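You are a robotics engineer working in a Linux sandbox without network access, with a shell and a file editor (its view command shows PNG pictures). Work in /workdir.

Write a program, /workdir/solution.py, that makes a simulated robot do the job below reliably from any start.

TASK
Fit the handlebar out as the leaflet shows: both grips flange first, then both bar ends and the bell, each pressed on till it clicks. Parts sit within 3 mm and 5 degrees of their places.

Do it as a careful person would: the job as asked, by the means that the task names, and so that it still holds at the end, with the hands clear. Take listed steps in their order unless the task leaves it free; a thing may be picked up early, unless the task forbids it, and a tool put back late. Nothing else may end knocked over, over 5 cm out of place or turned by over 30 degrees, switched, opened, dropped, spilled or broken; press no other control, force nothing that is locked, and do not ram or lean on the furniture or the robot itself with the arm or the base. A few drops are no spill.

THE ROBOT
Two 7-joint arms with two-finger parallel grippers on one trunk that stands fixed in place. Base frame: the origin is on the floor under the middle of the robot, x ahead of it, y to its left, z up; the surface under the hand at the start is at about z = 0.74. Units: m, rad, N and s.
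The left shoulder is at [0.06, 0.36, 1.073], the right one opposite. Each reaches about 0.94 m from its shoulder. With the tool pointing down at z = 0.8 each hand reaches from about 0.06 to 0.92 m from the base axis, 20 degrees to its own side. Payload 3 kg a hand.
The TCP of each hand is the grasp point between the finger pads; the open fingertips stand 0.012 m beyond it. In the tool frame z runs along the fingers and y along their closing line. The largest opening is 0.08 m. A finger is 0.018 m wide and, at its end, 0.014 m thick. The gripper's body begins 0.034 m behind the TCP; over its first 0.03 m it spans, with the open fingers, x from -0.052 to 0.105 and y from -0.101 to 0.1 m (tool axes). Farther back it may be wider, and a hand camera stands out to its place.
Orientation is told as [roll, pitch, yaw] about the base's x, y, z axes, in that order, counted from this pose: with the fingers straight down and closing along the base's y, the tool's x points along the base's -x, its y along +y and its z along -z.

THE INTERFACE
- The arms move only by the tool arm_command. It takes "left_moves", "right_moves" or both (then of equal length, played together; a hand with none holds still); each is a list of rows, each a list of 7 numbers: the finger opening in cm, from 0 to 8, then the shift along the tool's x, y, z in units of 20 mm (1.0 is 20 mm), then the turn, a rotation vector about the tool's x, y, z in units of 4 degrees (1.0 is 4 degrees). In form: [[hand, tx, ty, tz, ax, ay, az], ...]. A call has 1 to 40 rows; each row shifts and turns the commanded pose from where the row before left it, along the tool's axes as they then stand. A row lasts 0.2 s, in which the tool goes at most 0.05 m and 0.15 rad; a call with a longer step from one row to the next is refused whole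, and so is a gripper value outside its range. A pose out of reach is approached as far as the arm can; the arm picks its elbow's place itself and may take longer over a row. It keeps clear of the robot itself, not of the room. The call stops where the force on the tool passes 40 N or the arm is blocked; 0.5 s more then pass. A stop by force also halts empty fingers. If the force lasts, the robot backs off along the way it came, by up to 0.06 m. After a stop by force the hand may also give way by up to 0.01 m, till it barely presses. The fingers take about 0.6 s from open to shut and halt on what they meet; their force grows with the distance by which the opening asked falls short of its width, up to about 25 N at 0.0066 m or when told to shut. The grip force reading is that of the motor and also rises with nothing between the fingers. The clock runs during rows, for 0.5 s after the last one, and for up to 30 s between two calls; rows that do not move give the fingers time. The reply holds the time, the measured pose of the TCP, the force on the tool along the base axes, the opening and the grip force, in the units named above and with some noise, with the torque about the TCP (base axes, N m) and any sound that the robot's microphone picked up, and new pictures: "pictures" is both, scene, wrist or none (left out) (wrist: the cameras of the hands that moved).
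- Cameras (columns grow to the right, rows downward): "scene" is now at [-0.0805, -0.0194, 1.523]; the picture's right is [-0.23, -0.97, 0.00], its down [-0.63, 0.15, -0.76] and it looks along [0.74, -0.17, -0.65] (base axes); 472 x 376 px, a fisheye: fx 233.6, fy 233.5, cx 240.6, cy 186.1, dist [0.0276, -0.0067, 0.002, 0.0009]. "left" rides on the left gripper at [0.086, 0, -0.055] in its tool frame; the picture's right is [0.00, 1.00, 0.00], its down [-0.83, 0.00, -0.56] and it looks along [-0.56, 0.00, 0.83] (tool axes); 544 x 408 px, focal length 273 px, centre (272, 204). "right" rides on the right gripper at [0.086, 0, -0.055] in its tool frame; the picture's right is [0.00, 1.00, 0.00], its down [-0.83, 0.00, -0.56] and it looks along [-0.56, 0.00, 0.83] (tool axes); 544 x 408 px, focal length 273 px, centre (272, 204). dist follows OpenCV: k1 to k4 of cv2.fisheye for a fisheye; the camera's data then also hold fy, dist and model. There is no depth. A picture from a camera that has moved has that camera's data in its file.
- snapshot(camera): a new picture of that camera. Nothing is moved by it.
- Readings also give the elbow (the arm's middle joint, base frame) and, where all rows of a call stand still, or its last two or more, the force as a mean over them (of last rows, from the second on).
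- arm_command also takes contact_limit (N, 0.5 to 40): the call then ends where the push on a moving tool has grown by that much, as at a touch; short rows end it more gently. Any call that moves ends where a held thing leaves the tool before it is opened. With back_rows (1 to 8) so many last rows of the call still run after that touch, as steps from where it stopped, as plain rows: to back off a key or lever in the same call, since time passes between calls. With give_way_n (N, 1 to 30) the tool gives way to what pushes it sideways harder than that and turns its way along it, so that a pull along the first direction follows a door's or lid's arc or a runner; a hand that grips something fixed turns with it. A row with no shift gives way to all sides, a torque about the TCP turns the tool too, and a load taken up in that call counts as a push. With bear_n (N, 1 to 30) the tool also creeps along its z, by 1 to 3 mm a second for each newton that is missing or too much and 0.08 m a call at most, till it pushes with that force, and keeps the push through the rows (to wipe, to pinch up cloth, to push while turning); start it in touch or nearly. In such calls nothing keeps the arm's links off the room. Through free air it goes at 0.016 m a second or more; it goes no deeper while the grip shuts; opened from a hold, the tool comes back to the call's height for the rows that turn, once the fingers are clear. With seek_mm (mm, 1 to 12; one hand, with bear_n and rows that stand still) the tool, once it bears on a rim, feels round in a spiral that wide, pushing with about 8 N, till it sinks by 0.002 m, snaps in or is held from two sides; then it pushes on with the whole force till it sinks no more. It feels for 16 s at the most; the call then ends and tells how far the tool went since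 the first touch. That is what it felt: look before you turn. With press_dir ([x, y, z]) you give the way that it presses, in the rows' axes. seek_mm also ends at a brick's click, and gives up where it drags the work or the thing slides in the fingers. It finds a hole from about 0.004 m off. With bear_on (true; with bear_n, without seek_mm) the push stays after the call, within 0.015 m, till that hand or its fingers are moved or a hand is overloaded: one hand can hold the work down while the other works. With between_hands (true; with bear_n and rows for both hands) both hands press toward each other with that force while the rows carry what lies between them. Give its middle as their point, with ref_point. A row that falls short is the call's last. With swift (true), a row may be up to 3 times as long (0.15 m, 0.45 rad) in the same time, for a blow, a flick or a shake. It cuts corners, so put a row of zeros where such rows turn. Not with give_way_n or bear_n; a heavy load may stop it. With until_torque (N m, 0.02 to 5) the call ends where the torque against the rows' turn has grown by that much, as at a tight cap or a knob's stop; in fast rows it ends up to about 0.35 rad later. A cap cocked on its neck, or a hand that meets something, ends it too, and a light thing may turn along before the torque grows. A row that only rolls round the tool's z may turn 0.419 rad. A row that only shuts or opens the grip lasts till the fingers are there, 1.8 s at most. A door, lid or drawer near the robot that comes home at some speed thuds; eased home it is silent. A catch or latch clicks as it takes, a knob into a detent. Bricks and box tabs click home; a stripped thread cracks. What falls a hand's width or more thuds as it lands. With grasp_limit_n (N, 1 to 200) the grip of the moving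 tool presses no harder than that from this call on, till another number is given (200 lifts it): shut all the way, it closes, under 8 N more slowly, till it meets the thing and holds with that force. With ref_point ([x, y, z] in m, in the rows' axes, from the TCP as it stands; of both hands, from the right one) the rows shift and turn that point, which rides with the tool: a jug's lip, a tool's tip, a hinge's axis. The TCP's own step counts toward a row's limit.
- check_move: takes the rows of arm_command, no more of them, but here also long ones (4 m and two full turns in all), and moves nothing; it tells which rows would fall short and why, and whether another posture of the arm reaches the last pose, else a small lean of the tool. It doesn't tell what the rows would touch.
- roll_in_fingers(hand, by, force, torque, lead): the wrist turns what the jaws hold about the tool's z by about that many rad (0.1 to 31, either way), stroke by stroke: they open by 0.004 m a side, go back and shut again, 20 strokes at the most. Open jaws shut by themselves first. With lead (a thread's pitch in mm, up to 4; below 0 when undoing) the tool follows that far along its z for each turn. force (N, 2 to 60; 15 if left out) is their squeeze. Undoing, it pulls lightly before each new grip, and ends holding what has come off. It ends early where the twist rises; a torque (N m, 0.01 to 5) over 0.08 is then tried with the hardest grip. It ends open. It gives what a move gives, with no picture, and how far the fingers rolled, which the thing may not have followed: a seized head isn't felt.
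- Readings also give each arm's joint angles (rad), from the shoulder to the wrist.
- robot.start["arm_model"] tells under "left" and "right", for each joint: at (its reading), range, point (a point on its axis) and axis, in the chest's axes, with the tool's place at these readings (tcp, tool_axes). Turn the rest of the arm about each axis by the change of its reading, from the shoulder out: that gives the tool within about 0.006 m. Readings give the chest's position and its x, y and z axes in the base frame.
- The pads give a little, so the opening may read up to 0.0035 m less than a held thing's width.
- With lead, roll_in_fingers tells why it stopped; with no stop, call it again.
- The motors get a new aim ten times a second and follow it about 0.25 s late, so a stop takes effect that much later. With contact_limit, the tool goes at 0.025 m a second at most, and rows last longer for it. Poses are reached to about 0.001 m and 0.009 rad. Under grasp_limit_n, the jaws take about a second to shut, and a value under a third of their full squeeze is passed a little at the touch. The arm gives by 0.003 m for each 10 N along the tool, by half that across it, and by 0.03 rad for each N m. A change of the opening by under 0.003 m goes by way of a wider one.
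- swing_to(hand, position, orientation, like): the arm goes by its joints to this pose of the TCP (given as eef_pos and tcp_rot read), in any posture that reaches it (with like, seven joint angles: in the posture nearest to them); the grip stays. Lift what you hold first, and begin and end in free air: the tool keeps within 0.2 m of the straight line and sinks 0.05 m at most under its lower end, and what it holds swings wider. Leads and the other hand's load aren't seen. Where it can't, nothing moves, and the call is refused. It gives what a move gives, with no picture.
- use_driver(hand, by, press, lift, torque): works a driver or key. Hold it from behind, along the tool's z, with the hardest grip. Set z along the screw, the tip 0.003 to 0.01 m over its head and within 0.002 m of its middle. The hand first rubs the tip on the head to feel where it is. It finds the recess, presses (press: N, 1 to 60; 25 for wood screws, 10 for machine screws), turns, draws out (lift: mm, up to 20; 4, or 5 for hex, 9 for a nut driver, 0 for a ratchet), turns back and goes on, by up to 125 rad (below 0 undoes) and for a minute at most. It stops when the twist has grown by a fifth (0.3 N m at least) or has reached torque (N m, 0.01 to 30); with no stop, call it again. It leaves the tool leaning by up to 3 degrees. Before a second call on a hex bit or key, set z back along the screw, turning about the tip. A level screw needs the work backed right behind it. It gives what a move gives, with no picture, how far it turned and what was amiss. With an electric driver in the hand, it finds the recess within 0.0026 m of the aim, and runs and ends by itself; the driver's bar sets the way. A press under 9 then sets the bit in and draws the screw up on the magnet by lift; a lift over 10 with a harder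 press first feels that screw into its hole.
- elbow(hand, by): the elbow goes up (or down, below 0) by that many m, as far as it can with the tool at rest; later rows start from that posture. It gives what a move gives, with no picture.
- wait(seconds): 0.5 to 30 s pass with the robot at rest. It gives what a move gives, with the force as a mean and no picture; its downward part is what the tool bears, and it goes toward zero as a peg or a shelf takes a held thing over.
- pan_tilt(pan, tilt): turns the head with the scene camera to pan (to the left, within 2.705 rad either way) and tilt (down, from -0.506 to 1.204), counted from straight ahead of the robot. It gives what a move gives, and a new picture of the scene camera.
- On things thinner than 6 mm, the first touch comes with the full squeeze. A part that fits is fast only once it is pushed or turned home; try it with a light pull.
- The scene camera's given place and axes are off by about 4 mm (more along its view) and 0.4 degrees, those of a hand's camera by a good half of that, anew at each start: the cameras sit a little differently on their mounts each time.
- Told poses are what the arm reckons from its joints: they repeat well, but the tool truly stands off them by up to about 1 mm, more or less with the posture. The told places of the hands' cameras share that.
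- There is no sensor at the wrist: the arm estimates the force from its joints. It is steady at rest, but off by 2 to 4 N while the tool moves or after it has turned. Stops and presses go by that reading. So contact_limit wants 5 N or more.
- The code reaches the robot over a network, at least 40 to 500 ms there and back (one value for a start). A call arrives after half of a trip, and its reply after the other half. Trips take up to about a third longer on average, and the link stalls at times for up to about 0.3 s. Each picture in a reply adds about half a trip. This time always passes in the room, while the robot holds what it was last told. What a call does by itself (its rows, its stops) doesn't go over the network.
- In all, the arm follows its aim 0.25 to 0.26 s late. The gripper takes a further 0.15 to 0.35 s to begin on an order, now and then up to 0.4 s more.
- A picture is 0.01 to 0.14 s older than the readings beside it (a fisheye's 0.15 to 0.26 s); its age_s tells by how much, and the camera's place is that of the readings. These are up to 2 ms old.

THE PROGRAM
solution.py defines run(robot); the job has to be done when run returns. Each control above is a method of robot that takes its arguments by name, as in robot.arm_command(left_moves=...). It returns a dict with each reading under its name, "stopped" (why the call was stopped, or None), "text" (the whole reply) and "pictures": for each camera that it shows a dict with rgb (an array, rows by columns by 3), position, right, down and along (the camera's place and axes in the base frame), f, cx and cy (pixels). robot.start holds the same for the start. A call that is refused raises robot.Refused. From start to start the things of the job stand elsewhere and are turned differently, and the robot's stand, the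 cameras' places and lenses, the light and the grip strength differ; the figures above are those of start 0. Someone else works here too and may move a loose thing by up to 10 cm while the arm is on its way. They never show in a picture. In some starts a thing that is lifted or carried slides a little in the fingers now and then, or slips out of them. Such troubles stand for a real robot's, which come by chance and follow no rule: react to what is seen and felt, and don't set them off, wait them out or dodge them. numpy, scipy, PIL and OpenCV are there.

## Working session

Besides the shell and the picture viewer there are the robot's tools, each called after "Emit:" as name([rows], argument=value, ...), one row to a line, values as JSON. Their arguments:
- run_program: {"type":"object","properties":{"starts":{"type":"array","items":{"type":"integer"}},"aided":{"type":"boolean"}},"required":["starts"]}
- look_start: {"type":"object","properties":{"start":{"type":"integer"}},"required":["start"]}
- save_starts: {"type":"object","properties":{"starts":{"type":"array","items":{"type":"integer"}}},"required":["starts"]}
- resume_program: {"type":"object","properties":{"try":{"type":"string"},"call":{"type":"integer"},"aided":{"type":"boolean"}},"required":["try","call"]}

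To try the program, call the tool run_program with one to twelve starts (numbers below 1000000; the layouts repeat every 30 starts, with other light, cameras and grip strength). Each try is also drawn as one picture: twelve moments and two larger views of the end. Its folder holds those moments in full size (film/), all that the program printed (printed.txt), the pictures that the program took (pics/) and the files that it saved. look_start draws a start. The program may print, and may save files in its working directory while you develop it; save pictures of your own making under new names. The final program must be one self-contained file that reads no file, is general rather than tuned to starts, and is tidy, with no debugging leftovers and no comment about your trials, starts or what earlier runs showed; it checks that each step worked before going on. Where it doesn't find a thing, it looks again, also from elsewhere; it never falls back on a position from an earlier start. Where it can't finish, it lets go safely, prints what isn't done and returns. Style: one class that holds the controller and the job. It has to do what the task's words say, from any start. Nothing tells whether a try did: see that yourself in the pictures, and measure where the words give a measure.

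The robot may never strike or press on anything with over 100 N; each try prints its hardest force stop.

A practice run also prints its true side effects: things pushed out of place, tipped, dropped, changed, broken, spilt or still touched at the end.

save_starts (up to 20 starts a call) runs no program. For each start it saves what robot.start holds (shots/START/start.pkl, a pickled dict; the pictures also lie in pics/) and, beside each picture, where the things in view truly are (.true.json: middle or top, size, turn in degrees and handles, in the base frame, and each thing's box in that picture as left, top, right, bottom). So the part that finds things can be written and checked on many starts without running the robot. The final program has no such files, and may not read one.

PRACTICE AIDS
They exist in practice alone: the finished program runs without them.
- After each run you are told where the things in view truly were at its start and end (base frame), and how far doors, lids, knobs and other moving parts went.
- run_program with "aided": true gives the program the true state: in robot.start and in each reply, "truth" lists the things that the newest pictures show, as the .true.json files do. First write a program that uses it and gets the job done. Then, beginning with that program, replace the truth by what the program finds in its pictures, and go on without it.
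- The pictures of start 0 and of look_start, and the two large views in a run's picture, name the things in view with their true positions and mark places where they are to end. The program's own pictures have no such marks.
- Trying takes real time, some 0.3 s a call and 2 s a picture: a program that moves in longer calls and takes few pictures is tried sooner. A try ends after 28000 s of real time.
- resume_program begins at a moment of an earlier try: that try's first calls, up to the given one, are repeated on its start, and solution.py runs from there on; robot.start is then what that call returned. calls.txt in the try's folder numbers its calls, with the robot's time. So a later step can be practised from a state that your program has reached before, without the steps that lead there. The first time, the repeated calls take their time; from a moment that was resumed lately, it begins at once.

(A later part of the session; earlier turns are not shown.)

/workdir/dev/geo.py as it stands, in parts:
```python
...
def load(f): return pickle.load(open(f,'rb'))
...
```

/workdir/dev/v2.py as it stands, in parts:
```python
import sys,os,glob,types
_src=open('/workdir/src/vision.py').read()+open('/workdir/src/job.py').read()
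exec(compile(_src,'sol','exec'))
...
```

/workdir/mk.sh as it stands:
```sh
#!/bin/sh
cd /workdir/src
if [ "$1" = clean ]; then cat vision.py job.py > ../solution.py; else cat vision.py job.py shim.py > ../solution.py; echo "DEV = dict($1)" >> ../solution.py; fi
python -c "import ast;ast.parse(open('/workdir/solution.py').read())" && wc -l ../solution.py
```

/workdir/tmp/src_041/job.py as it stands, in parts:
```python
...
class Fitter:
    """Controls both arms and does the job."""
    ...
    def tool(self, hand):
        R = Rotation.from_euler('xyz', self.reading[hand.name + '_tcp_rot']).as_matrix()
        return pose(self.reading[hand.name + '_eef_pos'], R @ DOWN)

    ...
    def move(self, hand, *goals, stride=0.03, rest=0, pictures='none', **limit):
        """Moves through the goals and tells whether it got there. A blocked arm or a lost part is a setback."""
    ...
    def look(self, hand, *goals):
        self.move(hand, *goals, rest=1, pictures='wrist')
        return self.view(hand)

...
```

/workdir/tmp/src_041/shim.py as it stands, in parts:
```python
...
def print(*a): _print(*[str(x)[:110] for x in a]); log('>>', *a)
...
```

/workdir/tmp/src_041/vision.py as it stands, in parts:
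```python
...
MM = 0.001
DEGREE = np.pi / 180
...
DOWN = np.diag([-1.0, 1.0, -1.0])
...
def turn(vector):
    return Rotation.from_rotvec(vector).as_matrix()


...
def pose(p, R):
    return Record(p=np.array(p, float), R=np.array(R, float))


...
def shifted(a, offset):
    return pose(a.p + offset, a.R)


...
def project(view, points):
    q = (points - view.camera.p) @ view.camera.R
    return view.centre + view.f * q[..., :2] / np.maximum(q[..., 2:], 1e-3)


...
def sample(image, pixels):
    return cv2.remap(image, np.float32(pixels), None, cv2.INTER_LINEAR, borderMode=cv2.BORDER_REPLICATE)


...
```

Emit:
run_program(starts=[330,331,332,333,334,335,336,337,338,339])

```text
start 330: the program ran to its end; ended at 349 s after 138 calls; force stops 0; side effects: none; picture: runs/041_start330/film.png
truly, at the start (base frame, m): orange handlebar grip middle [0.486, 0.15, 0.775], turned -80.0 degrees; black bar end middle [0.486, 0.298, 0.775], turned -90.0 degrees; orange handlebar grip middle [0.486, -0.19, 0.775], turned -100.0 degrees; black bar end middle [0.486, -0.337, 0.775], turned -90.0 degrees; brass bell middle [0.417, 0.04, 0.768], turned 69.0 degrees; silver handlebar middle [0.626, -0.02, 0.828], turned -90.0 degrees
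truly, at the end (base frame, m): orange handlebar grip middle [0.625, 0.132, 0.877], turned 3.0 degrees; orange handlebar grip middle [0.626, -0.172, 0.877], turned 1.0 degrees; black bar end middle [0.626, -0.23, 0.877], turned 1.0 degrees; brass bell middle [0.625, 0.036, 0.911], turned 59.0 degrees; white axle bolt pack middle [0.546, 0.65, 0.751], turned -86.0 degrees
All five parts are on.

start 331: the program ran to its end; ended at 348 s after 144 calls; force stops 0; side effects: none; picture: runs/041_start331/film.png
truly, at the start (base frame, m): orange handlebar grip middle [0.486, 0.2, 0.775], turned -73.0 degrees; black bar end middle [0.486, 0.348, 0.775], turned -90.0 degrees; orange handlebar grip middle [0.486, -0.14, 0.775], turned -106.0 degrees; black bar end middle [0.486, -0.287, 0.775], turned -90.0 degrees; brass bell middle [0.566, 0.339, 0.768], turned 174.0 degrees; silver handlebar middle [0.626, 0.03, 0.828], turned -90.0 degrees; handlebar kit board middle [0.566, 0.03, 0.766], turned -90.0 degrees
truly, at the end (base frame, m): orange handlebar grip middle [0.626, 0.182, 0.877], turned 175.0 degrees; orange handlebar grip middle [0.625, -0.122, 0.877], turned 1.0 degrees; black bar end middle [0.625, -0.18, 0.877], turned -2.0 degrees; brass bell middle [0.626, 0.086, 0.911], turned -159.0 degrees; grease pot middle [0.726, -0.505, 0.762], turned -100.0 degrees; white axle bolt pack middle [0.546, 0.7, 0.751], turned -86.0 degrees
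All five parts are on.

start 332: the program ran to its end; ended at 306 s after 145 calls; force stops 0; side effects: none; picture: runs/041_start332/film.png
truly, at the start (base frame, m): orange handlebar grip middle [0.586, 0.2, 0.775], turned -76.0 degrees; black bar end middle [0.586, 0.347, 0.775], turned -90.0 degrees; orange handlebar grip middle [0.586, -0.14, 0.775], turned -104.0 degrees; black bar end middle [0.586, -0.287, 0.775], turned -90.0 degrees; brass bell middle [0.602, 0.068, 0.768], turned 84.0 degrees; silver handlebar middle [0.726, 0.03, 0.828], turned -90.0 degrees; handlebar kit board middle [0.666, 0.03, 0.766], turned -90.0 degrees
truly, at the end (base frame, m): orange handlebar grip middle [0.725, 0.182, 0.877], turned 175.0 degrees; orange handlebar grip middle [0.726, -0.122, 0.877], turned 180.0 degrees; black bar end middle [0.727, -0.18, 0.877], turned 3.0 degrees; brass bell middle [0.725, 0.086, 0.911], turned 54.0 degrees
All five parts are on.

start 333: the program ran to its end; ended at 341 s after 151 calls; force stops 0; side effects: none; picture: runs/041_start333/film.png
truly, at the start (base frame, m): orange handlebar grip middle [0.586, 0.2, 0.775], turned -79.0 degrees; black bar end middle [0.586, 0.348, 0.775], turned -90.0 degrees; orange handlebar grip middle [0.586, -0.14, 0.775], turned -101.0 degrees; black bar end middle [0.586, -0.287, 0.775], turned -90.0 degrees; brass bell middle [0.534, 0.058, 0.768], turned -41.0 degrees; silver handlebar middle [0.726, 0.03, 0.828], turned -90.0 degrees
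truly, at the end (base frame, m): orange handlebar grip middle [0.725, 0.182, 0.877], turned 178.0 degrees; orange handlebar grip middle [0.726, -0.122, 0.877], turned 1.0 degrees; black bar end middle [0.726, -0.179, 0.877], turned 1.0 degrees; brass bell middle [0.726, 0.086, 0.911], turned -60.0 degrees
bell: the bell does not lie where it did
All five parts are on.

start 334: the program ran to its end; ended at 339 s after 161 calls; force stops 0; side effects: none; picture: runs/041_start334/film.png
truly, at the start (base frame, m): orange handlebar grip middle [0.636, 0.1, 0.775], turned -74.0 degrees; black bar end middle [0.636, 0.248, 0.775], turned -90.0 degrees; orange handlebar grip middle [0.636, -0.24, 0.775], turned -105.0 degrees; black bar end middle [0.636, -0.387, 0.775], turned -90.0 degrees; brass bell middle [0.699, 0.134, 0.768], turned -40.0 degrees; silver handlebar middle [0.776, -0.07, 0.828], turned -90.0 degrees; handlebar kit board middle [0.716, -0.07, 0.766], turned -90.0 degrees
truly, at the end (base frame, m): orange handlebar grip middle [0.776, 0.082, 0.877], turned 10.0 degrees; orange handlebar grip middle [0.777, -0.222, 0.877], turned -180.0 degrees; black bar end middle [0.777, -0.28, 0.877], turned 67.0 degrees; brass bell middle [0.776, -0.014, 0.911], turned -50.0 degrees
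right grip: the grip has slipped out of the fingers
All five parts are on.

start 335: the program ran to its end; ended at 759 s after 214 calls; force stops 0; side effects: hb grip l on the floor; picture: runs/041_start335/film.png
truly, at the start (base frame, m): orange handlebar grip middle [0.486, 0.15, 0.775], turned -74.0 degrees; black bar end middle [0.486, 0.298, 0.775], turned -90.0 degrees; orange handlebar grip middle [0.486, -0.19, 0.775], turned -105.0 degrees; black bar end middle [0.486, -0.337, 0.775], turned -90.0 degrees; brass bell middle [0.557, 0.159, 0.768], turned 25.0 degrees; silver handlebar middle [0.626, -0.02, 0.828], turned -90.0 degrees; handlebar kit board middle [0.566, -0.02, 0.766], turned -90.0 degrees
truly, at the end (base frame, m): black bar end middle [0.486, 0.298, 0.775], turned -90.0 degrees; orange handlebar grip middle [0.626, 0.133, 0.876], turned -81.0 degrees; black bar end middle [0.486, -0.337, 0.775], turned -90.0 degrees; brass bell middle [0.557, 0.159, 0.768], turned 25.0 degrees; white axle bolt pack middle [0.546, 0.65, 0.751], turned -86.0 degrees
left grip: the grip has slipped out of the fingers
right grip: no grip is to be seen
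right grip: no grip is to be seen
right grip: no grip is to be seen
right grip: no grip is to be seen
right grip: no grip is to be seen
right grip: no grip is to be seen
right grip: no grip is to be seen
right grip: no grip is to be seen
right grip: no grip is to be seen
right grip: no grip is to be seen
right grip: no grip is to be seen
right grip: no grip is to be seen
right grip: no grip is to be seen
right grip: no grip is to be seen
Not done: right grip, left bar end, right bar end, bell

start 336: the program ran to its end; ended at 326 s after 144 calls; force stops 0; side effects: none; picture: runs/041_start336/film.png
truly, at the start (base frame, m): orange handlebar grip middle [0.586, 0.15, 0.775], turned -74.0 degrees; black bar end middle [0.586, 0.297, 0.775], turned -90.0 degrees; orange handlebar grip middle [0.586, -0.19, 0.775], turned -106.0 degrees; black bar end middle [0.586, -0.337, 0.775], turned -90.0 degrees; brass bell middle [0.663, 0.257, 0.768], turned -167.0 degrees; silver handlebar middle [0.726, -0.02, 0.828], turned -90.0 degrees; handlebar kit board middle [0.666, -0.02, 0.766], turned -90.0 degrees
truly, at the end (base frame, m): orange handlebar grip middle [0.724, 0.132, 0.877], turned 178.0 degrees; orange handlebar grip middle [0.727, -0.172, 0.877], turned 2.0 degrees; black bar end middle [0.727, -0.23, 0.877], turned 20.0 degrees; brass bell middle [0.725, 0.036, 0.911], turned 180.0 degrees
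All five parts are on.

start 337: the program ran to its end; ended at 311 s after 143 calls; force stops 0; side effects: none; picture: runs/041_start337/film.png
truly, at the start (base frame, m): orange handlebar grip middle [0.636, 0.2, 0.775], turned -74.0 degrees; black bar end middle [0.636, 0.347, 0.775], turned -90.0 degrees; orange handlebar grip middle [0.636, -0.14, 0.775], turned -105.0 degrees; black bar end middle [0.636, -0.287, 0.775], turned -90.0 degrees; brass bell middle [0.691, 0.235, 0.768], turned 6.0 degrees; silver handlebar middle [0.776, 0.03, 0.828], turned -90.0 degrees; handlebar kit board middle [0.716, 0.03, 0.766], turned -90.0 degrees
truly, at the end (base frame, m): orange handlebar grip middle [0.775, 0.182, 0.877], turned 177.0 degrees; orange handlebar grip middle [0.777, -0.122, 0.877], turned 1.0 degrees; black bar end middle [0.777, -0.179, 0.877], turned 29.0 degrees; brass bell middle [0.775, 0.086, 0.911], turned -50.0 degrees
All five parts are on.

start 338: the program ran to its end; ended at 963 s after 342 calls; force stops 0; side effects: none; picture: runs/041_start338/film.png
truly, at the start (base frame, m): orange handlebar grip middle [0.536, 0.25, 0.775], turned -74.0 degrees; black bar end middle [0.536, 0.397, 0.775], turned -90.0 degrees; orange handlebar grip middle [0.536, -0.09, 0.775], turned -106.0 degrees; black bar end middle [0.536, -0.237, 0.775], turned -90.0 degrees; brass bell middle [0.618, 0.229, 0.768], turned 174.0 degrees; silver handlebar middle [0.676, 0.08, 0.828], turned -90.0 degrees; handlebar kit board middle [0.616, 0.08, 0.766], turned -90.0 degrees
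truly, at the end (base frame, m): orange handlebar grip middle [0.676, 0.232, 0.877], turned 175.0 degrees; orange handlebar grip middle [0.676, -0.072, 0.877], turned 1.0 degrees; black bar end middle [0.676, -0.129, 0.877], turned -30.0 degrees; brass bell middle [0.659, 0.159, 0.768], turned -175.0 degrees
bell: the bell does not lie where it did
bell: there is no way to take hold of the bell
bell: the hand met something beside the bell
bell: there is no way to take hold of the bell
bell: no bell is to be seen
bell: no bell is to be seen
bell: no bell is to be seen
bell: no bell is to be seen
bell: no bell is to be seen
bell: no bell is to be seen
bell: no bell is to be seen
bell: no bell is to be seen
bell: no bell is to be seen
bell: no bell is to be seen
Not done: bell

start 339: the program ran to its end; ended at 379 s after 148 calls; force stops 0; side effects: none; picture: runs/041_start339/film.png
truly, at the start (base frame, m): orange handlebar grip middle [0.486, 0.15, 0.775], turned -73.0 degrees; black bar end middle [0.486, 0.298, 0.775], turned -90.0 degrees; orange handlebar grip middle [0.486, -0.19, 0.775], turned -106.0 degrees; black bar end middle [0.486, -0.337, 0.775], turned -90.0 degrees; brass bell middle [0.584, 0.219, 0.768], turned -29.0 degrees; silver handlebar middle [0.626, -0.02, 0.828], turned -90.0 degrees; handlebar kit board middle [0.566, -0.02, 0.766], turned -90.0 degrees
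truly, at the end (base frame, m): orange handlebar grip middle [0.627, -0.172, 0.877], turned -179.0 degrees; orange handlebar grip middle [0.625, 0.132, 0.877], turned -175.0 degrees; black bar end middle [0.627, -0.23, 0.877], turned 179.0 degrees; brass bell middle [0.626, 0.036, 0.911], turned -59.0 degrees
left grip: the grip does not lie where it did
All five parts are on.
```

```bash
cd /workdir; ls runs/041_start335 runs/041_start335/film; head -30 runs/041_start335/calls.txt | cut -c1-220; ls runs/041_start335/pics | head -40 | tr '\n' ' '
```

```text
runs/041_start335:
calls.txt
film
film.png
pics
printed.txt
solution.py

runs/041_start335/film:
00_0s.png
01_33s.png
02_63s.png
03_105s.png
04_139s.png
05_185s.png
06_242s.png
07_308s.png
08_385s.png
09_506s.png
10_632s.png
11_759s.png
1 1.8 s arm_command
2 3.6 s arm_command
3 14.2 s arm_command
4 16.5 s arm_command
5 17.9 s check_move
6 21.8 s arm_command
7 23.5 s arm_command
8 28.1 s arm_command
9 30.2 s arm_command
10 32.5 s arm_command
11 33.4 s arm_command
12 34.5 s arm_command
13 36.4 s arm_command
14 38.1 s arm_command
15 41.0 s arm_command
16 42.0 s arm_command
17 43.9 s arm_command
18 45.5 s arm_command
19 49.6 s arm_command
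20 52.0 s arm_command
21 54.7 s arm_command
22 58.5 s arm_command
23 58.6 s check_move
24 62.5 s arm_command
25 64.3 s arm_command
26 72.7 s arm_command
27 74.8 s arm_command
28 77.1 s arm_command
29 78.0 s arm_command
30 79.1 s arm_command
000_left.json 000_left.png 000_right.json 000_right.png 000_scene.json 000_scene.png 001_left.json 001_left.png 002_right.json 002_right.png 005_left.json 005_left.png 007_left.json 007_left.png 009_left.json 009_left.png 010_left.json 010_left.png 014_left.json 014_left.png 019_left.json 019_left.png 024_left.json 024_left.png 027_right.json 027_right.png 031_left.json 031_left.png 033_left.json 033_left.png 034_left.json 034_left.png 038_left.json 038_left.png 045_left.json 045_left.png 047_left.json 047_left.png 059_left.json 059_left.png 
```

View /workdir/runs/041_start335/film.png

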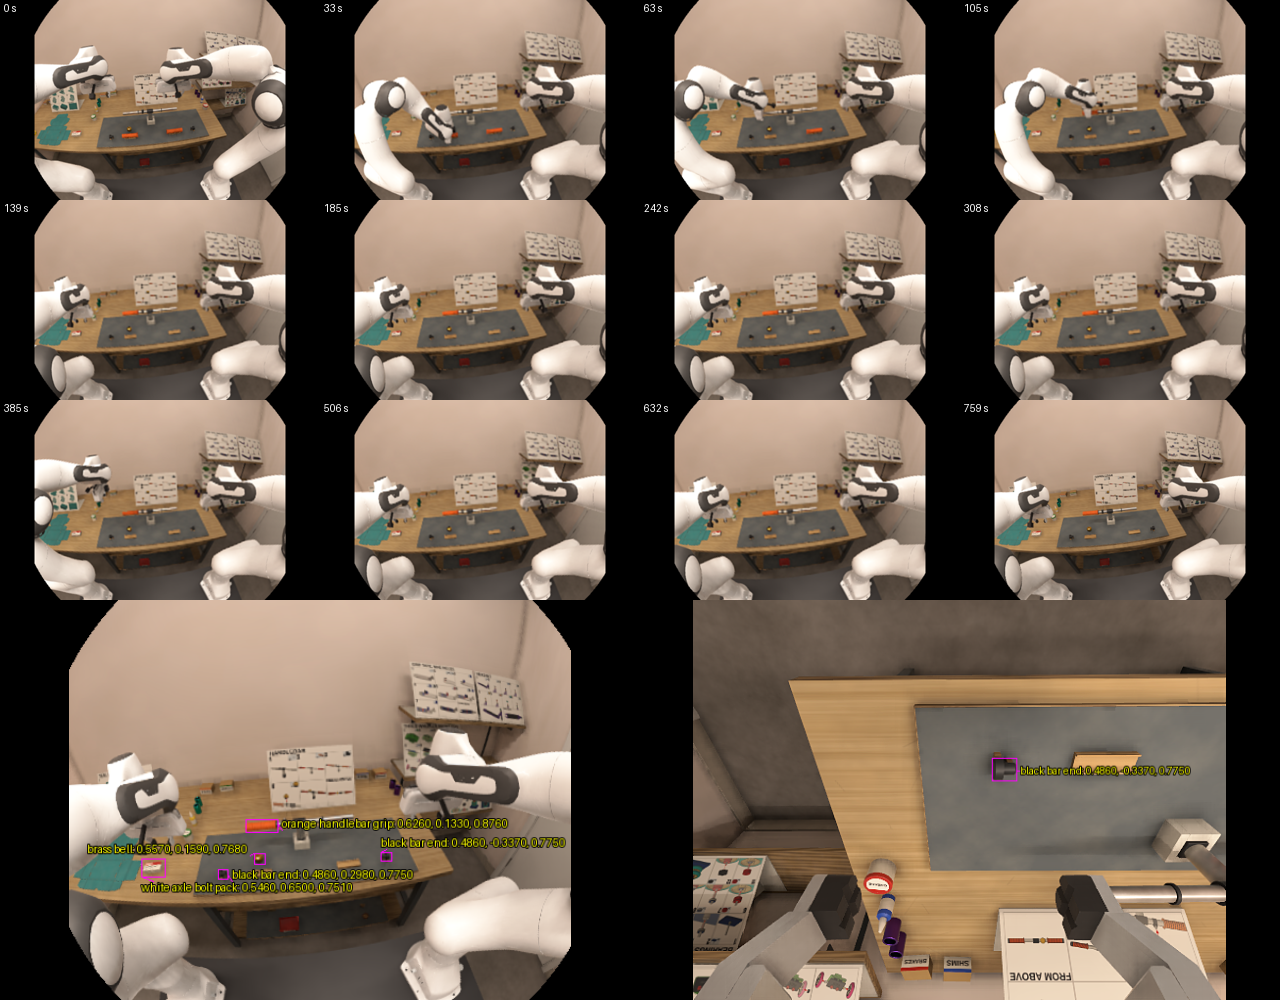

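View /workdir/runs/041_start338/film.png

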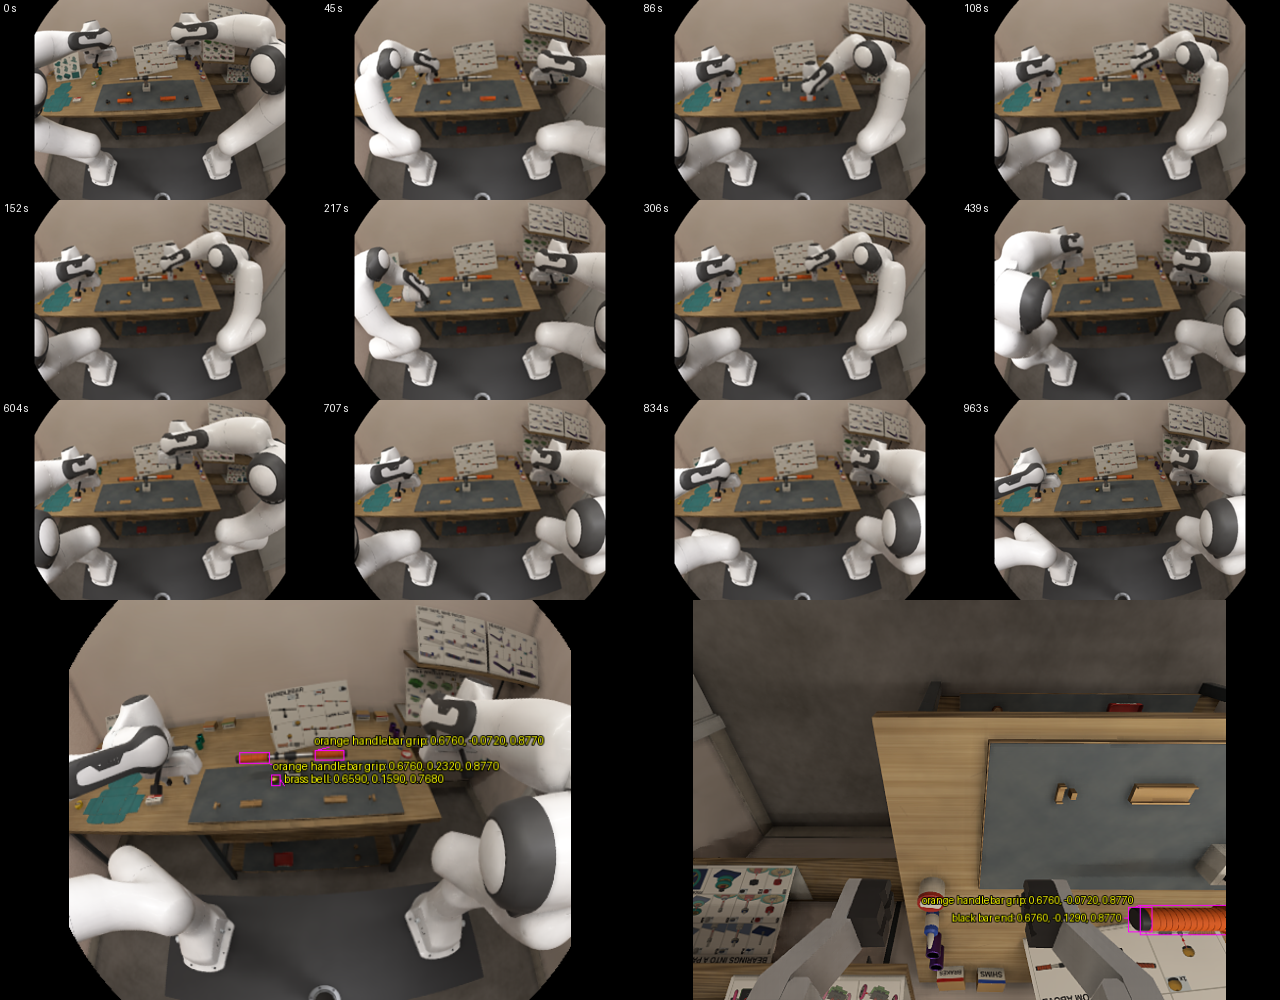

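```bash
cd /workdir; python - <<'E'
import cv2,numpy as np
ims=[cv2.imread(f'runs/041_start335/pics/{n}.png') for n in ('010_left','014_left','019_left','024_left')]
cv2.imwrite('tmp/m.png',np.vstack([np.hstack(ims[:2]),np.hstack(ims[2:])]))
E
./mk.sh ""
```

```text
1316 ../solution.py
```

View /workdir/tmp/m.png

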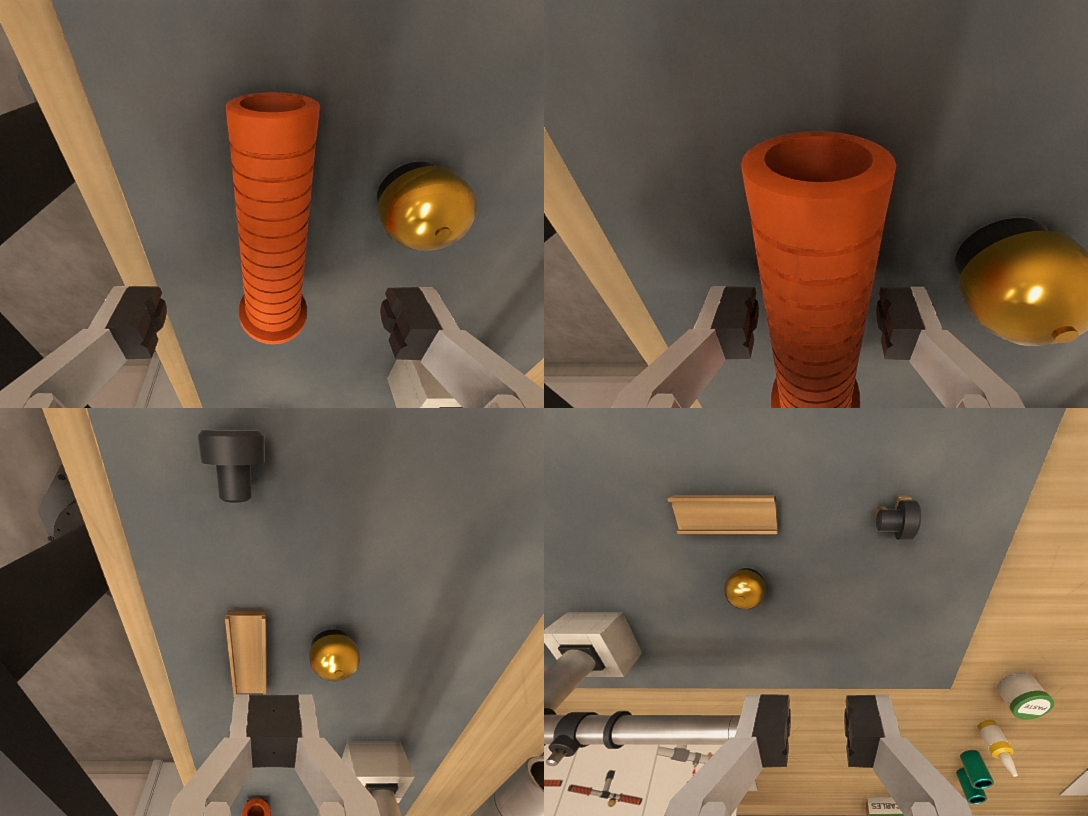

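Emit:
run_program(starts=[335,338], aided=true)

```text
start 335: the program ran to its end; ended at 328 s after 140 calls; force stops 0; side effects: none; picture: runs/042_start335/film.png
truly, at the start (base frame, m): orange handlebar grip middle [0.486, 0.15, 0.775], turned -74.0 degrees; black bar end middle [0.486, 0.298, 0.775], turned -90.0 degrees; orange handlebar grip middle [0.486, -0.19, 0.775], turned -105.0 degrees; black bar end middle [0.486, -0.337, 0.775], turned -90.0 degrees; brass bell middle [0.557, 0.159, 0.768], turned 25.0 degrees; silver handlebar middle [0.626, -0.02, 0.828], turned -90.0 degrees; handlebar kit board middle [0.566, -0.02, 0.766], turned -90.0 degrees
truly, at the end (base frame, m): orange handlebar grip middle [0.626, 0.132, 0.877], turned 171.0 degrees; orange handlebar grip middle [0.625, -0.172, 0.877], turned 1.0 degrees; black bar end middle [0.625, -0.23, 0.877], turned 0.0 degrees; brass bell middle [0.626, 0.036, 0.911], turned -14.0 degrees; white axle bolt pack middle [0.546, 0.65, 0.751], turned -86.0 degrees
All five parts are on.

start 338: the program ran to its end; ended at 378 s after 171 calls; force stops 0; side effects: none; picture: runs/042_start338/film.png
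truly, at the start (base frame, m): orange handlebar grip middle [0.536, 0.25, 0.775], turned -74.0 degrees; black bar end middle [0.536, 0.397, 0.775], turned -90.0 degrees; orange handlebar grip middle [0.536, -0.09, 0.775], turned -106.0 degrees; black bar end middle [0.536, -0.237, 0.775], turned -90.0 degrees; brass bell middle [0.618, 0.229, 0.768], turned 174.0 degrees; silver handlebar middle [0.676, 0.08, 0.828], turned -90.0 degrees; handlebar kit board middle [0.616, 0.08, 0.766], turned -90.0 degrees
truly, at the end (base frame, m): orange handlebar grip middle [0.676, 0.232, 0.877], turned 0.0 degrees; orange handlebar grip middle [0.677, -0.072, 0.877], turned -180.0 degrees; black bar end middle [0.677, -0.13, 0.877], turned 179.0 degrees; brass bell middle [0.676, 0.136, 0.911], turned 90.0 degrees
left grip: the grip has slipped out of the fingers
All five parts are on.
```

```bash
cd /workdir; cat > solution.py <<'E'
import numpy as np
def run(robot):
    r = robot.start
    print(r['text'][:900])
    for t in r.get('truth', []): print(t['name'], t['centre'], t.get('tilt'), t.get('turn'))
    for i in range(6):
        r = robot.snapshot(camera='scene')
        print(r.get('time_s'), [(t['centre'], t.get('tilt')) for t in r.get('truth', []) if 'grip' in t['name']])
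E
grep -n "" runs/041_start338/calls.txt | sed -n '118,175p' | cut -d: -f2 | tr '\n' ';'; ls runs/041_start338/pics/*.png | xargs -n1 basename | tr '\n' ' ' | cut -c400-1300; ls pics | head -20; ls dev
```

```text
118 204.9 s check_move;119 208.8 s arm_command;120 210.5 s arm_command;121 216.6 s arm_command;122 218.3 s arm_command;123 220.6 s arm_command;124 221.4 s arm_command;125 222.4 s arm_command;126 223.3 s arm_command;127 225.1 s arm_command;128 226.8 s arm_command;129 230.4 s arm_command;130 231.8 s arm_command;131 232.6 s arm_command;132 233.5 s arm_command;133 234.3 s arm_command;134 236.7 s arm_command;135 237.9 s arm_command;136 239.2 s arm_command;137 240.4 s arm_command;138 241.7 s arm_command;139 242.9 s arm_command;140 244.2 s arm_command;141 245.0 s arm_command;142 247.3 s arm_command;143 248.7 s arm_command;144 251.2 s arm_command;145 252.9 s arm_command;146 259.2 s arm_command;147 261.7 s arm_command;148 263.2 s check_move;149 267.1 s arm_command;150 268.8 s arm_command;151 275.2 s arm_command;152 277.1 s arm_command;153 279.3 s arm_command;154 280.1 s arm_command;155 281.1 s arm_command;156 282.0 s arm_command;157 283.0 s arm_command;158 284.8 s arm_command;159 286.5 s arm_command;160 290.0 s arm_command;161 291.3 s arm_command;162 292.2 s arm_command;163 293.0 s arm_command;164 293.9 s arm_command;165 296.2 s arm_command;166 297.5 s arm_command;167 298.7 s arm_command;168 299.9 s arm_command;169 301.2 s arm_command;170 302.4 s arm_command;171 303.7 s arm_command;172 304.5 s arm_command;173 306.4 s arm_command;174 307.8 s arm_command;175 310.3 s arm_command;ng 174_left.png 175_left.png 178_right.png 180_right.png 181_right.png 182_right.png 186_right.png 192_right.png 197_right.png 209_right.png 210_right.png 212_left.png 215_left.png 216_left.png 217_left.png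 218_left.png 221_right.png 223_left.png 224_left.png 227_right.png 228_right.png 232_left.png 236_left.png 238_right.png 241_left.png 243_right.png 245_left.png 246_left.png 249_right.png 251_left.png 253_right.png 254_right.png 257_left.png 259_right.png 261_left.png 263_left.png 265_right.png 266_right.png 268_left.png 270_right.png 273_left.png 275_right.png 277_left.png 279_left.png 281_right.png 283_left.png 285_right.png 288_left.png 290_right.png 292_left.png 293_left.png 295_right.png 297_right.png 299_left.png 301_right.png 303_left.png 305_right.png 308_left.png 309_left.png 311_right.png 312_right.png 314_left.png 316_right.png 319_left.png 321_right.png 323_left.png 324_lef
core.py
dimfit.py
drops.py
dv.py
e1.py
e2.py
e3.py
e4.py
e5.py
ed.py
endcheck.py
fingers.py
fingers2.py
geo.py
lib.py
models.py
show.py
slides.py
sum.sh
t1.py
t10.py
t11.py
t12.py
t2.py
t3.py
t4.py
t5.py
t6.py
t7.py
t8.py
t9.py
tbar.py
teps.py
tol.py
v1.py
v2.py
```

Emit:
resume_program(try="041_start335", call=18, aided=true)

```text
start 335: the program ran to its end; ended at 47 s after 6 calls; force stops 0; side effects: hb grip l on the floor; picture: runs/043_start335/film.png
truly, at the start (base frame, m): orange handlebar grip middle [0.486, 0.15, 0.775], turned -74.0 degrees; black bar end middle [0.486, 0.298, 0.775], turned -90.0 degrees; orange handlebar grip middle [0.486, -0.19, 0.775], turned -105.0 degrees; black bar end middle [0.486, -0.337, 0.775], turned -90.0 degrees; brass bell middle [0.557, 0.159, 0.768], turned 25.0 degrees; silver handlebar middle [0.626, -0.02, 0.828], turned -90.0 degrees; handlebar kit board middle [0.566, -0.02, 0.766], turned -90.0 degrees
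truly, at the end (base frame, m): orange handlebar grip middle [-0.68, 0.273, 0.017], turned -86.0 degrees; black bar end middle [0.486, 0.298, 0.775], turned -90.0 degrees; orange handlebar grip middle [0.486, -0.19, 0.775], turned 132.0 degrees; black bar end middle [0.486, -0.337, 0.775], turned -90.0 degrees; brass bell middle [0.557, 0.159, 0.768], turned 25.0 degrees; silver handlebar middle [0.626, -0.02, 0.828], turned -90.0 degrees; handlebar kit board middle [0.566, -0.02, 0.766], turned -90.0 degrees; paste pot middle [0.726, 0.515, 0.761], turned -100.0 degrees
time_s: 45.5
left_eef_pos: [0.5047, 0.2311, 0.9191]
left_tcp_rot: [0.003, 0.0, -1.567]
left_wrist_force: [1.6, 0.4, 0.9]
left_torque: [-0.07, -0.01, -0.15]
left_finger_gap: 0.02
left_finger_force: 0.1
left_joint angles: [-0.052, 0.0, 0.333, 2.515, -0.002, 0.621, -1.285]
left_elbow: [0.1389, 0.3371, 1.389]
right_eef_pos: [0.4, -0.4001, 1.0505]
right_tcp_rot: [0.002, 0.0, 0.0]
right_wrist_force: [-0.2, -1.3, -1.0]
right_torque: [0.12, 0.03, -0.05]
right_finger_gap: 0.0799
right_finger_force: 0.0
right_joint angles: [0.037, -0.639, -0.148, 2.721, -0.099, 1.054, -0.035]
right_elbow: [-0.062, -0.3771, 1.375]
left joints allow a turn about the tool's z of: [2.269, -3.316]
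chest position: [0.0001, 0.0, 1.073]
chest axes: [[1.0, 0.0, -0.0001], [0.0, 1.0, 0.0], [0.0001, 0.0, 1.0]]
head pan, tilt: [-0.15, 0.663]
orange handlebar grip [-0.68, 0.273, 0.017] 92 None
black bar end [0.486, 0.298, 0.775] 90 None
orange handlebar grip [0.486, -0.19, 0.775] 90 None
black bar end [0.486, -0.337, 0.775] 90 None
brass bell [0.557, 0.159, 0.768] 0 None
silver handlebar [0.626, -0.02, 0.828] 0 None
handlebar kit board [0.566, -0.02, 0.766] 0 None
paste pot [0.726, 0.515, 0.761] 0 None
None [([-0.68, 0.273, 0.017], 92), ([0.486, -0.19, 0.775], 90)]
None [([-0.68, 0.273, 0.017], 92), ([0.486, -0.19, 0.775], 90)]
None [([-0.68, 0.273, 0.017], 92), ([0.486, -0.19, 0.775], 90)]
None [([-0.68, 0.273, 0.017], 92), ([0.486, -0.19, 0.775], 90)]
None [([-0.68, 0.273, 0.017], 92), ([0.486, -0.19, 0.775], 90)]
None [([-0.68, 0.273, 0.017], 92), ([0.486, -0.19, 0.775], 90)]
```

```bash
cd /workdir; sed -n 1,48p runs/042_start335/log.txt | cut -c1-200 | grep -E "plan|carry|^#1[4-9]|^#2[0-2]"; echo; for r in 039 040 042 031 030 029; do cat runs/${r}_*/log.txt 2>/dev/null | grep -B0 -E "^  carry|= plan" | awk '/= plan/{p=$4" "$6$7$8} /carry/{print $2, $4}' ; done | sort | awk '{c[$1]++; s[$1]+=$2} END{for(k in c) print k" corners:", c[k], s[k]/c[k]}'; cat dev/drops.py | head -40
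```

```text
  = plan (0.7s) left held [0. 0. 3.] t90.0 y180.0 cost 1.24 grasp [485.4 149.2 776.5] t179.8 y-90.1 yaw -90 tool [625.2 131.  879.8] t179.9 y90.1 yaw -90
#14 t37 l n5 L10 [486.4 149.4 798. ] [  0.    0.5 -90.1] F [0.6, -1.6, 0.4] g30.1  
  carry 3 corners 19 rows
#15 t42 l n20 pic [626.4 291.3 880.4] [  0.1   0.4 -90.2] F [0.1, -0.6, -0.7] g30.0  
#16 t44 l n3 [625.3 258.7 880.3] [  0.1   0.4 -90.2] F [-1.1, -1.6, -0.3] g30.0  
#17 t44 l n1 pic [625.3 258.4 880.1] [  0.2   0.8 -90.2] F [1.4, 0.2, -1.4] g30.0  
#18 t47 l n8 L9 [625.7 247.  880.3] [  0.2   0.9 -90.2] F [-1.5, -0.3, -0.7] g30.0  
#19 t53 l n28 L10 [625.  134.6 879.2] [  0.2   0.8 -90.2] F [-0.6, -2.1, 1.0] g30.0  
#20 t54 l n3 [624.9 133.9 878.9] [  0.2   0.8 -90.2] F [-0.7, -1.4, -0.7] g30.0  
#21 t56 l n3 [624.7 132.8 879.2] [  0.2   0.8 -90.2] F [-1.2, -0.1, -0.2] g30.0  
#22 t57 l n3 [625.1 131.7 879.7] [  0.2   0.8 -90.2] F [-1.1, 2.6, 2.8] g30.0  

2 corners: 83 11.2048
3 corners: 81 20.7407
5 corners: 5 30.8
import re,glob,sys
for f in sorted(sum((glob.glob(f'/workdir/runs/{r}_*/log.txt') for r in sys.argv[1:]),[])):
    L=open(f).read().split('\n'); bar=None
    for i,l in enumerate(L):
        m=re.search(r'= find_bar.*?\[\s*([-\d.]+)\s+([-\d.]+)',l)
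        if m and not bar: bar=float(m[1]),float(m[2])
        if l.startswith('>>') and 'slipped' in l:
            part=re.search('the (.*) has',l)[1]
            m=re.search(r't(\d+) . n\d+.*?\[\s*([-\d.]+)\s+([-\d.]+)\s+([-\d.]+)',L[i-1])
            k=max(j for j in range(i) if '= take' in L[j]); t0=re.search(r' t(\d+) ',L[k-1])[1]
            nxt=next((x for x in L[i:] if '= find ' in x or '!! find' in x),'')
            n=re.search(r'\[\s*([-\d.]+)\s+([-\d.]+)\s+([-\d.]+)\] (t[\d.]+ y[-\d.]+)',nxt)
            print(f.split('/')[-2],part,'inj' if any('DROP' in x for x in L[k:i]) else 'REAL',f'dt{int(m[1])-int(t0)} at ({float(m[2])-bar[0]:.0f},{float(m[3])-bar[1]:.0f},{m[4]})', f'-> ({float(n[1])-bar[0]:.0f},{float(n[2])-bar[1]:.0f},{n[3]}) {n[4]}' if n else 'lost')
```

```bash
cd /workdir; python dev/drops.py $(ls runs | cut -c1-3 | sort -u | awk '$1>=12') 2>&1 | awk '{$1=$1};1' | grep -E "REAL" | cut -c1-110; echo; python dev/drops.py $(ls runs | cut -c1-3 | sort -u | awk '$1>=12') 2>&1 | grep inj | grep grip | cut -c1-110 | tail -40
```

```text
015_start18 bell REAL dt4 at (-53,30,958.1) -> (-95,50,747.8) t178.2 y-35.1
015_start18 bell REAL dt5 at (-93,75,953.4) lost
015_start8 grip REAL dt5 at (-75,163,948.5) lost
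015_start8 grip REAL dt5 at (-52,-149,941.8) -> (-140,-168,774.5) t90.0 y89.5
015_start9 bell REAL dt5 at (8,95,958.7) -> (-50,184,739.8) t177.9 y-152.4
021_start43 bell REAL dt4 at (-126,155,870.9) lost
022_start91 bell REAL dt4 at (-58,194,846.7) -> (-47,229,744.9) t178.8 y86.9
022_start91 bell REAL dt3 at (-57,232,796.8) -> (-42,224,743.8) t151.2 y-32.2
022_start93 grip REAL dt4 at (-140,241,854.2) -> (-140,196,775.8) t87.1 y-89.3
print(f.split('/')[-2],part,'inj' if any('DROP' in x for x in L[k:i]) else 'REAL',f'dt{int(m[1])-int(t0)} at (

018_start11 grip inj dt7 at (-78,161,950.6) -> (-82,162,767.9) t88.3 y-89.6
018_start11 grip inj dt7 at (-90,-163,951.2) -> (-101,-166,768.4) t87.7 y90.1
018_start12 grip inj dt9 at (-70,-158,950.6) -> (-44,-158,769.3) t87.6 y91.3
018_start13 grip inj dt8 at (-111,169,947.8) -> (61,199,767.7) t87.6 y-72.8
018_start13 grip inj dt8 at (-82,-157,947.7) -> (-90,-160,769.1) t87.7 y89.9
018_start15 grip inj dt8 at (-70,-161,950.2) -> (-72,-160,768.6) t88.0 y89.7
018_start15 grip inj dt9 at (-94,163,950.) -> (-100,163,768.1) t87.9 y-89.5
018_start16 grip inj dt8 at (-62,159,951.1) -> (11,161,767.8) t89.3 y-89.4
018_start16 grip inj dt8 at (-90,-164,949.9) -> (-73,-167,768.7) t88.0 y87.9
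018_start17 grip inj dt9 at (-135,167,952.2) -> (-40,171,768.6) t88.5 y-82.8
018_start17 grip inj dt8 at (-101,-163,951.4) -> (183,-244,755.8) t87.6 y61.8
021_start40 grip inj dt9 at (-41,311,880.6) -> (-55,312,768.5) t88.3 y-89.7
021_start40 grip inj dt8 at (-84,-309,883.9) -> (53,-322,767.3) t88.1 y78.0
021_start41 grip inj dt7 at (-125,313,880.9) lost
021_start41 grip inj dt10 at (-14,-295,882.8) -> (-44,-310,768.4) t88.2 y89.5
021_start42 grip inj dt6 at (-139,223,846.3) -> (-139,190,775.4) t86.6 y-90.6
021_start42 grip inj dt7 at (-139,-219,848.6) -> (-140,-190,776.3) t87.1 y89.5
021_start43 grip inj dt8 at (-126,311,879.9) lost
021_start43 grip inj dt8 at (-122,-312,878.6) lost
021_start44 grip inj dt8 at (-140,247,856.9) -> (-141,215,774.3) t84.7 y-89.4
021_start44 grip inj dt10 at (-112,-310,883.8) -> (-139,-289,793.6) t113.9 y89.9
021_start45 grip inj dt7 at (-139,302,876.7) -> (-139,266,786.1) t97.1 y-91.5
021_start45 grip inj dt7 at (-140,-296,878.6) -> (-141,-268,788.7) t108.7 y89.9
021_start46 grip inj dt8 at (-84,312,878.) -> (41,290,767.9) t88.9 y-94.4
021_start46 grip inj dt7 at (-140,-311,880.6) -> (-138,-189,774.4) t86.7 y91.4
021_start47 grip inj dt9 at (-83,311,880.5) -> (-36,299,767.8) t88.2 y-98.0
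021_start47 grip inj dt8 at (-139,-299,879.3) lost
```

```bash
cd /workdir; cat src/vision.py src/job.py > solution.py; cat >> solution.py <<'E'

import pickle
def run(robot):
    F = Fitter(robot); L, R = F.hands
    F.move(L, pose([0.5, 0.22, 1.0], DOWN))
    F.move(R, pose([0.5, -0.2, 1.1], turn(90*DEGREE*Z) @ DOWN))
    side = pose([0.5, 0.0, 1.02], turn(90*DEGREE*Z) @ turn(-52*DEGREE*Y) @ DOWN)
    F.move(R, pose([0.5, -0.15, 1.1], side.R), shifted(side, [0, -0.03, 0]))
    for i, yaw in enumerate((0, -45, -90, -135)):
        F.move(L, pose([0.5, 0.22, 1.0], turn(yaw*DEGREE*Z) @ DOWN))
        v = F.look(R)
        pickle.dump(dict(rgb=v.image.astype(np.uint8), p=v.camera.p, R=v.camera.R, f=v.f, c=v.centre, tp=F.tool(L).p, tR=F.tool(L).R), open(f'h{i}.pkl', 'wb'))
E
```

```text
(no output)
```

Emit:
run_program(starts=[0], aided=true)

```text
start 0: the program ran to its end; ended at 18 s after 11 calls; force stops 0; side effects: none; picture: runs/044_start0/film.png
truly, at the start (base frame, m): orange handlebar grip middle [0.486, 0.15, 0.775], turned -80.0 degrees; black bar end middle [0.486, 0.298, 0.775], turned -90.0 degrees; orange handlebar grip middle [0.486, -0.19, 0.775], turned -100.0 degrees; black bar end middle [0.486, -0.337, 0.775], turned -90.0 degrees; brass bell middle [0.417, 0.04, 0.768], turned 69.0 degrees; silver handlebar middle [0.626, -0.02, 0.828], turned -90.0 degrees; handlebar kit board middle [0.566, -0.02, 0.766], turned -90.0 degrees
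truly, at the end (base frame, m): orange handlebar grip middle [0.486, 0.15, 0.775], turned -80.0 degrees; black bar end middle [0.486, 0.298, 0.775], turned -90.0 degrees; orange handlebar grip middle [0.486, -0.19, 0.775], turned -100.0 degrees; black bar end middle [0.486, -0.337, 0.775], turned -90.0 degrees; brass bell middle [0.417, 0.04, 0.768], turned 69.0 degrees; silver handlebar middle [0.626, -0.02, 0.828], turned -90.0 degrees; handlebar kit board middle [0.566, -0.02, 0.766], turned -90.0 degrees; paste pot middle [0.726, 0.515, 0.761], turned -100.0 degrees
```

```bash
cd /workdir; cat > dev/handpic.py <<'E'
import pickle,cv2,numpy as np,sys
exec(open('/workdir/src/vision.py').read()); exec(open('/workdir/src/job.py').read())
out=[]
for i in (0,2):
    d=pickle.load(open(f'/workdir/runs/044_start0/h{i}.pkl','rb'))
    v=Record(camera=pose(d['p'],d['R']),f=d['f'],centre=d['c'])
    # rectify onto the plane through the tool axis that faces the camera
    ax = d['tR'][:,0] if i==0 else d['tR'][:,1]
    s=2.4
    u,h=np.meshgrid(np.arange(-130,130,1/s),np.arange(230,-25,-1/s))
    P=d['tp']+(u[...,None]*ax - h[...,None]*d['tR'][:,2])*MM
    im=sample(d['rgb'],project(v,P))[...,::-1].copy()
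    for a in range(-120,121,20):
        x=int((a+130)*s); cv2.line(im,(x,0),(x,8),(0,0,255),1); cv2.putText(im,str(a),(x-14,20),0,0.35,(0,0,255),1)
        for b in range(0,221,20): cv2.circle(im,(x,int((230-b)*s)),1,(0,0,255),-1)
    for b in range(0,221,20): cv2.putText(im,str(b),(0,int((230-b)*s)+4),0,0.35,(255,0,0),1)
    out.append(im); print((d['p']-d['tp'])@d['tR']*1000)
cv2.imwrite('/workdir/tmp/m.png',np.hstack(out))
E
python dev/handpic.py
```

```text
[  -0.36359938 -345.0999098    13.3007538 ]
[-3.45226143e+02 -1.04272616e-01  1.27098076e+01]
```

View /workdir/tmp/m.png

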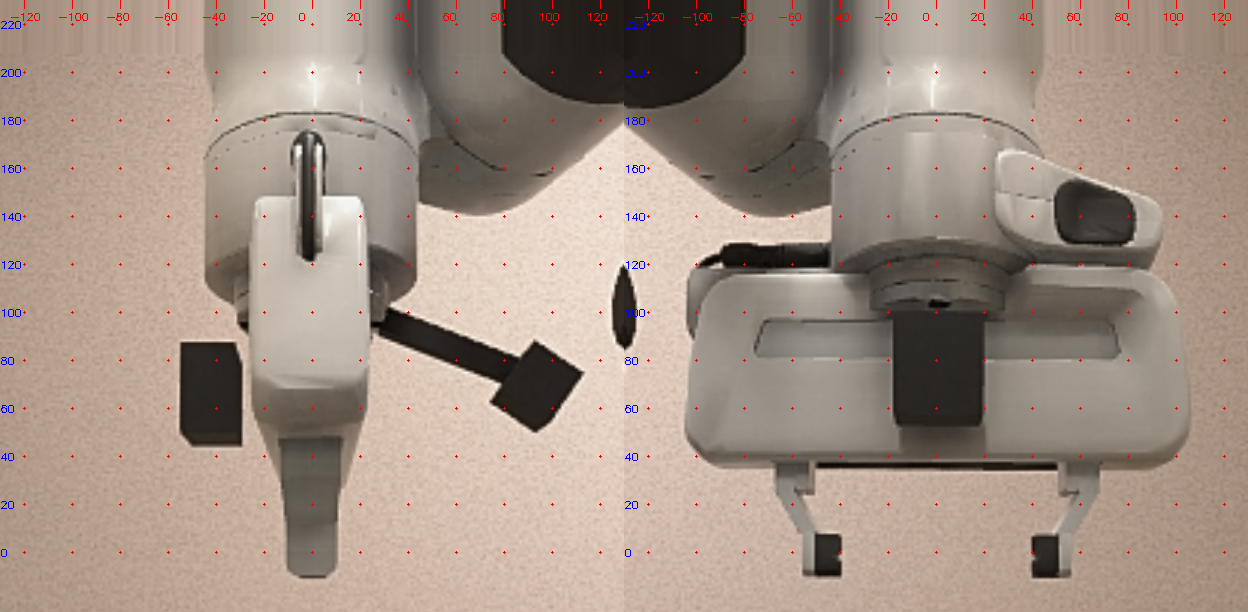

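```bash
cd /workdir; sed -n '174,215p' runs/041_start338/calls.txt | tr '\n' ';' | sed 's/arm_command/a/g; s/check_move/CHECK/g'; python - <<'E'
import cv2,numpy as np
ims=[cv2.resize(cv2.imread(f'/workdir/runs/041_start338/pics/{n}.png'),None,fx=.6,fy=.6,interpolation=cv2.INTER_AREA) for n in ('212_left','217_left','218_left','221_right','223_left','224_left','227_right','228_right','232_left','236_left','238_right','241_left')]
cv2.imwrite('/workdir/tmp/m.png',np.vstack([np.hstack(ims[i:i+4]) for i in (0,4,8)]))
E
```

```text
174 307.8 s a;175 310.3 s a;176 312.0 s a;177 319.0 s a;178 321.8 s a;179 323.9 s CHECK;180 327.8 s a;181 329.5 s a;182 337.8 s a;183 341.7 s a;184 343.7 s a;185 346.7 s a;186 353.9 s a;187 357.3 s a;188 365.6 s a;189 367.5 s a;190 370.6 s a;191 377.3 s a;192 387.2 s a;193 387.3 s CHECK;194 392.0 s a;195 394.1 s a;196 396.2 s a;197 397.5 s a;198 401.1 s a;199 403.0 s a;200 406.1 s a;201 413.6 s a;202 414.9 s a;203 416.0 s a;204 418.2 s a;205 426.0 s a;206 429.4 s a;207 438.9 s a;208 440.8 s a;209 443.8 s a;210 450.9 s a;211 452.2 s a;212 453.3 s a;213 455.5 s a;214 463.2 s a;215 467.5 s a;
```

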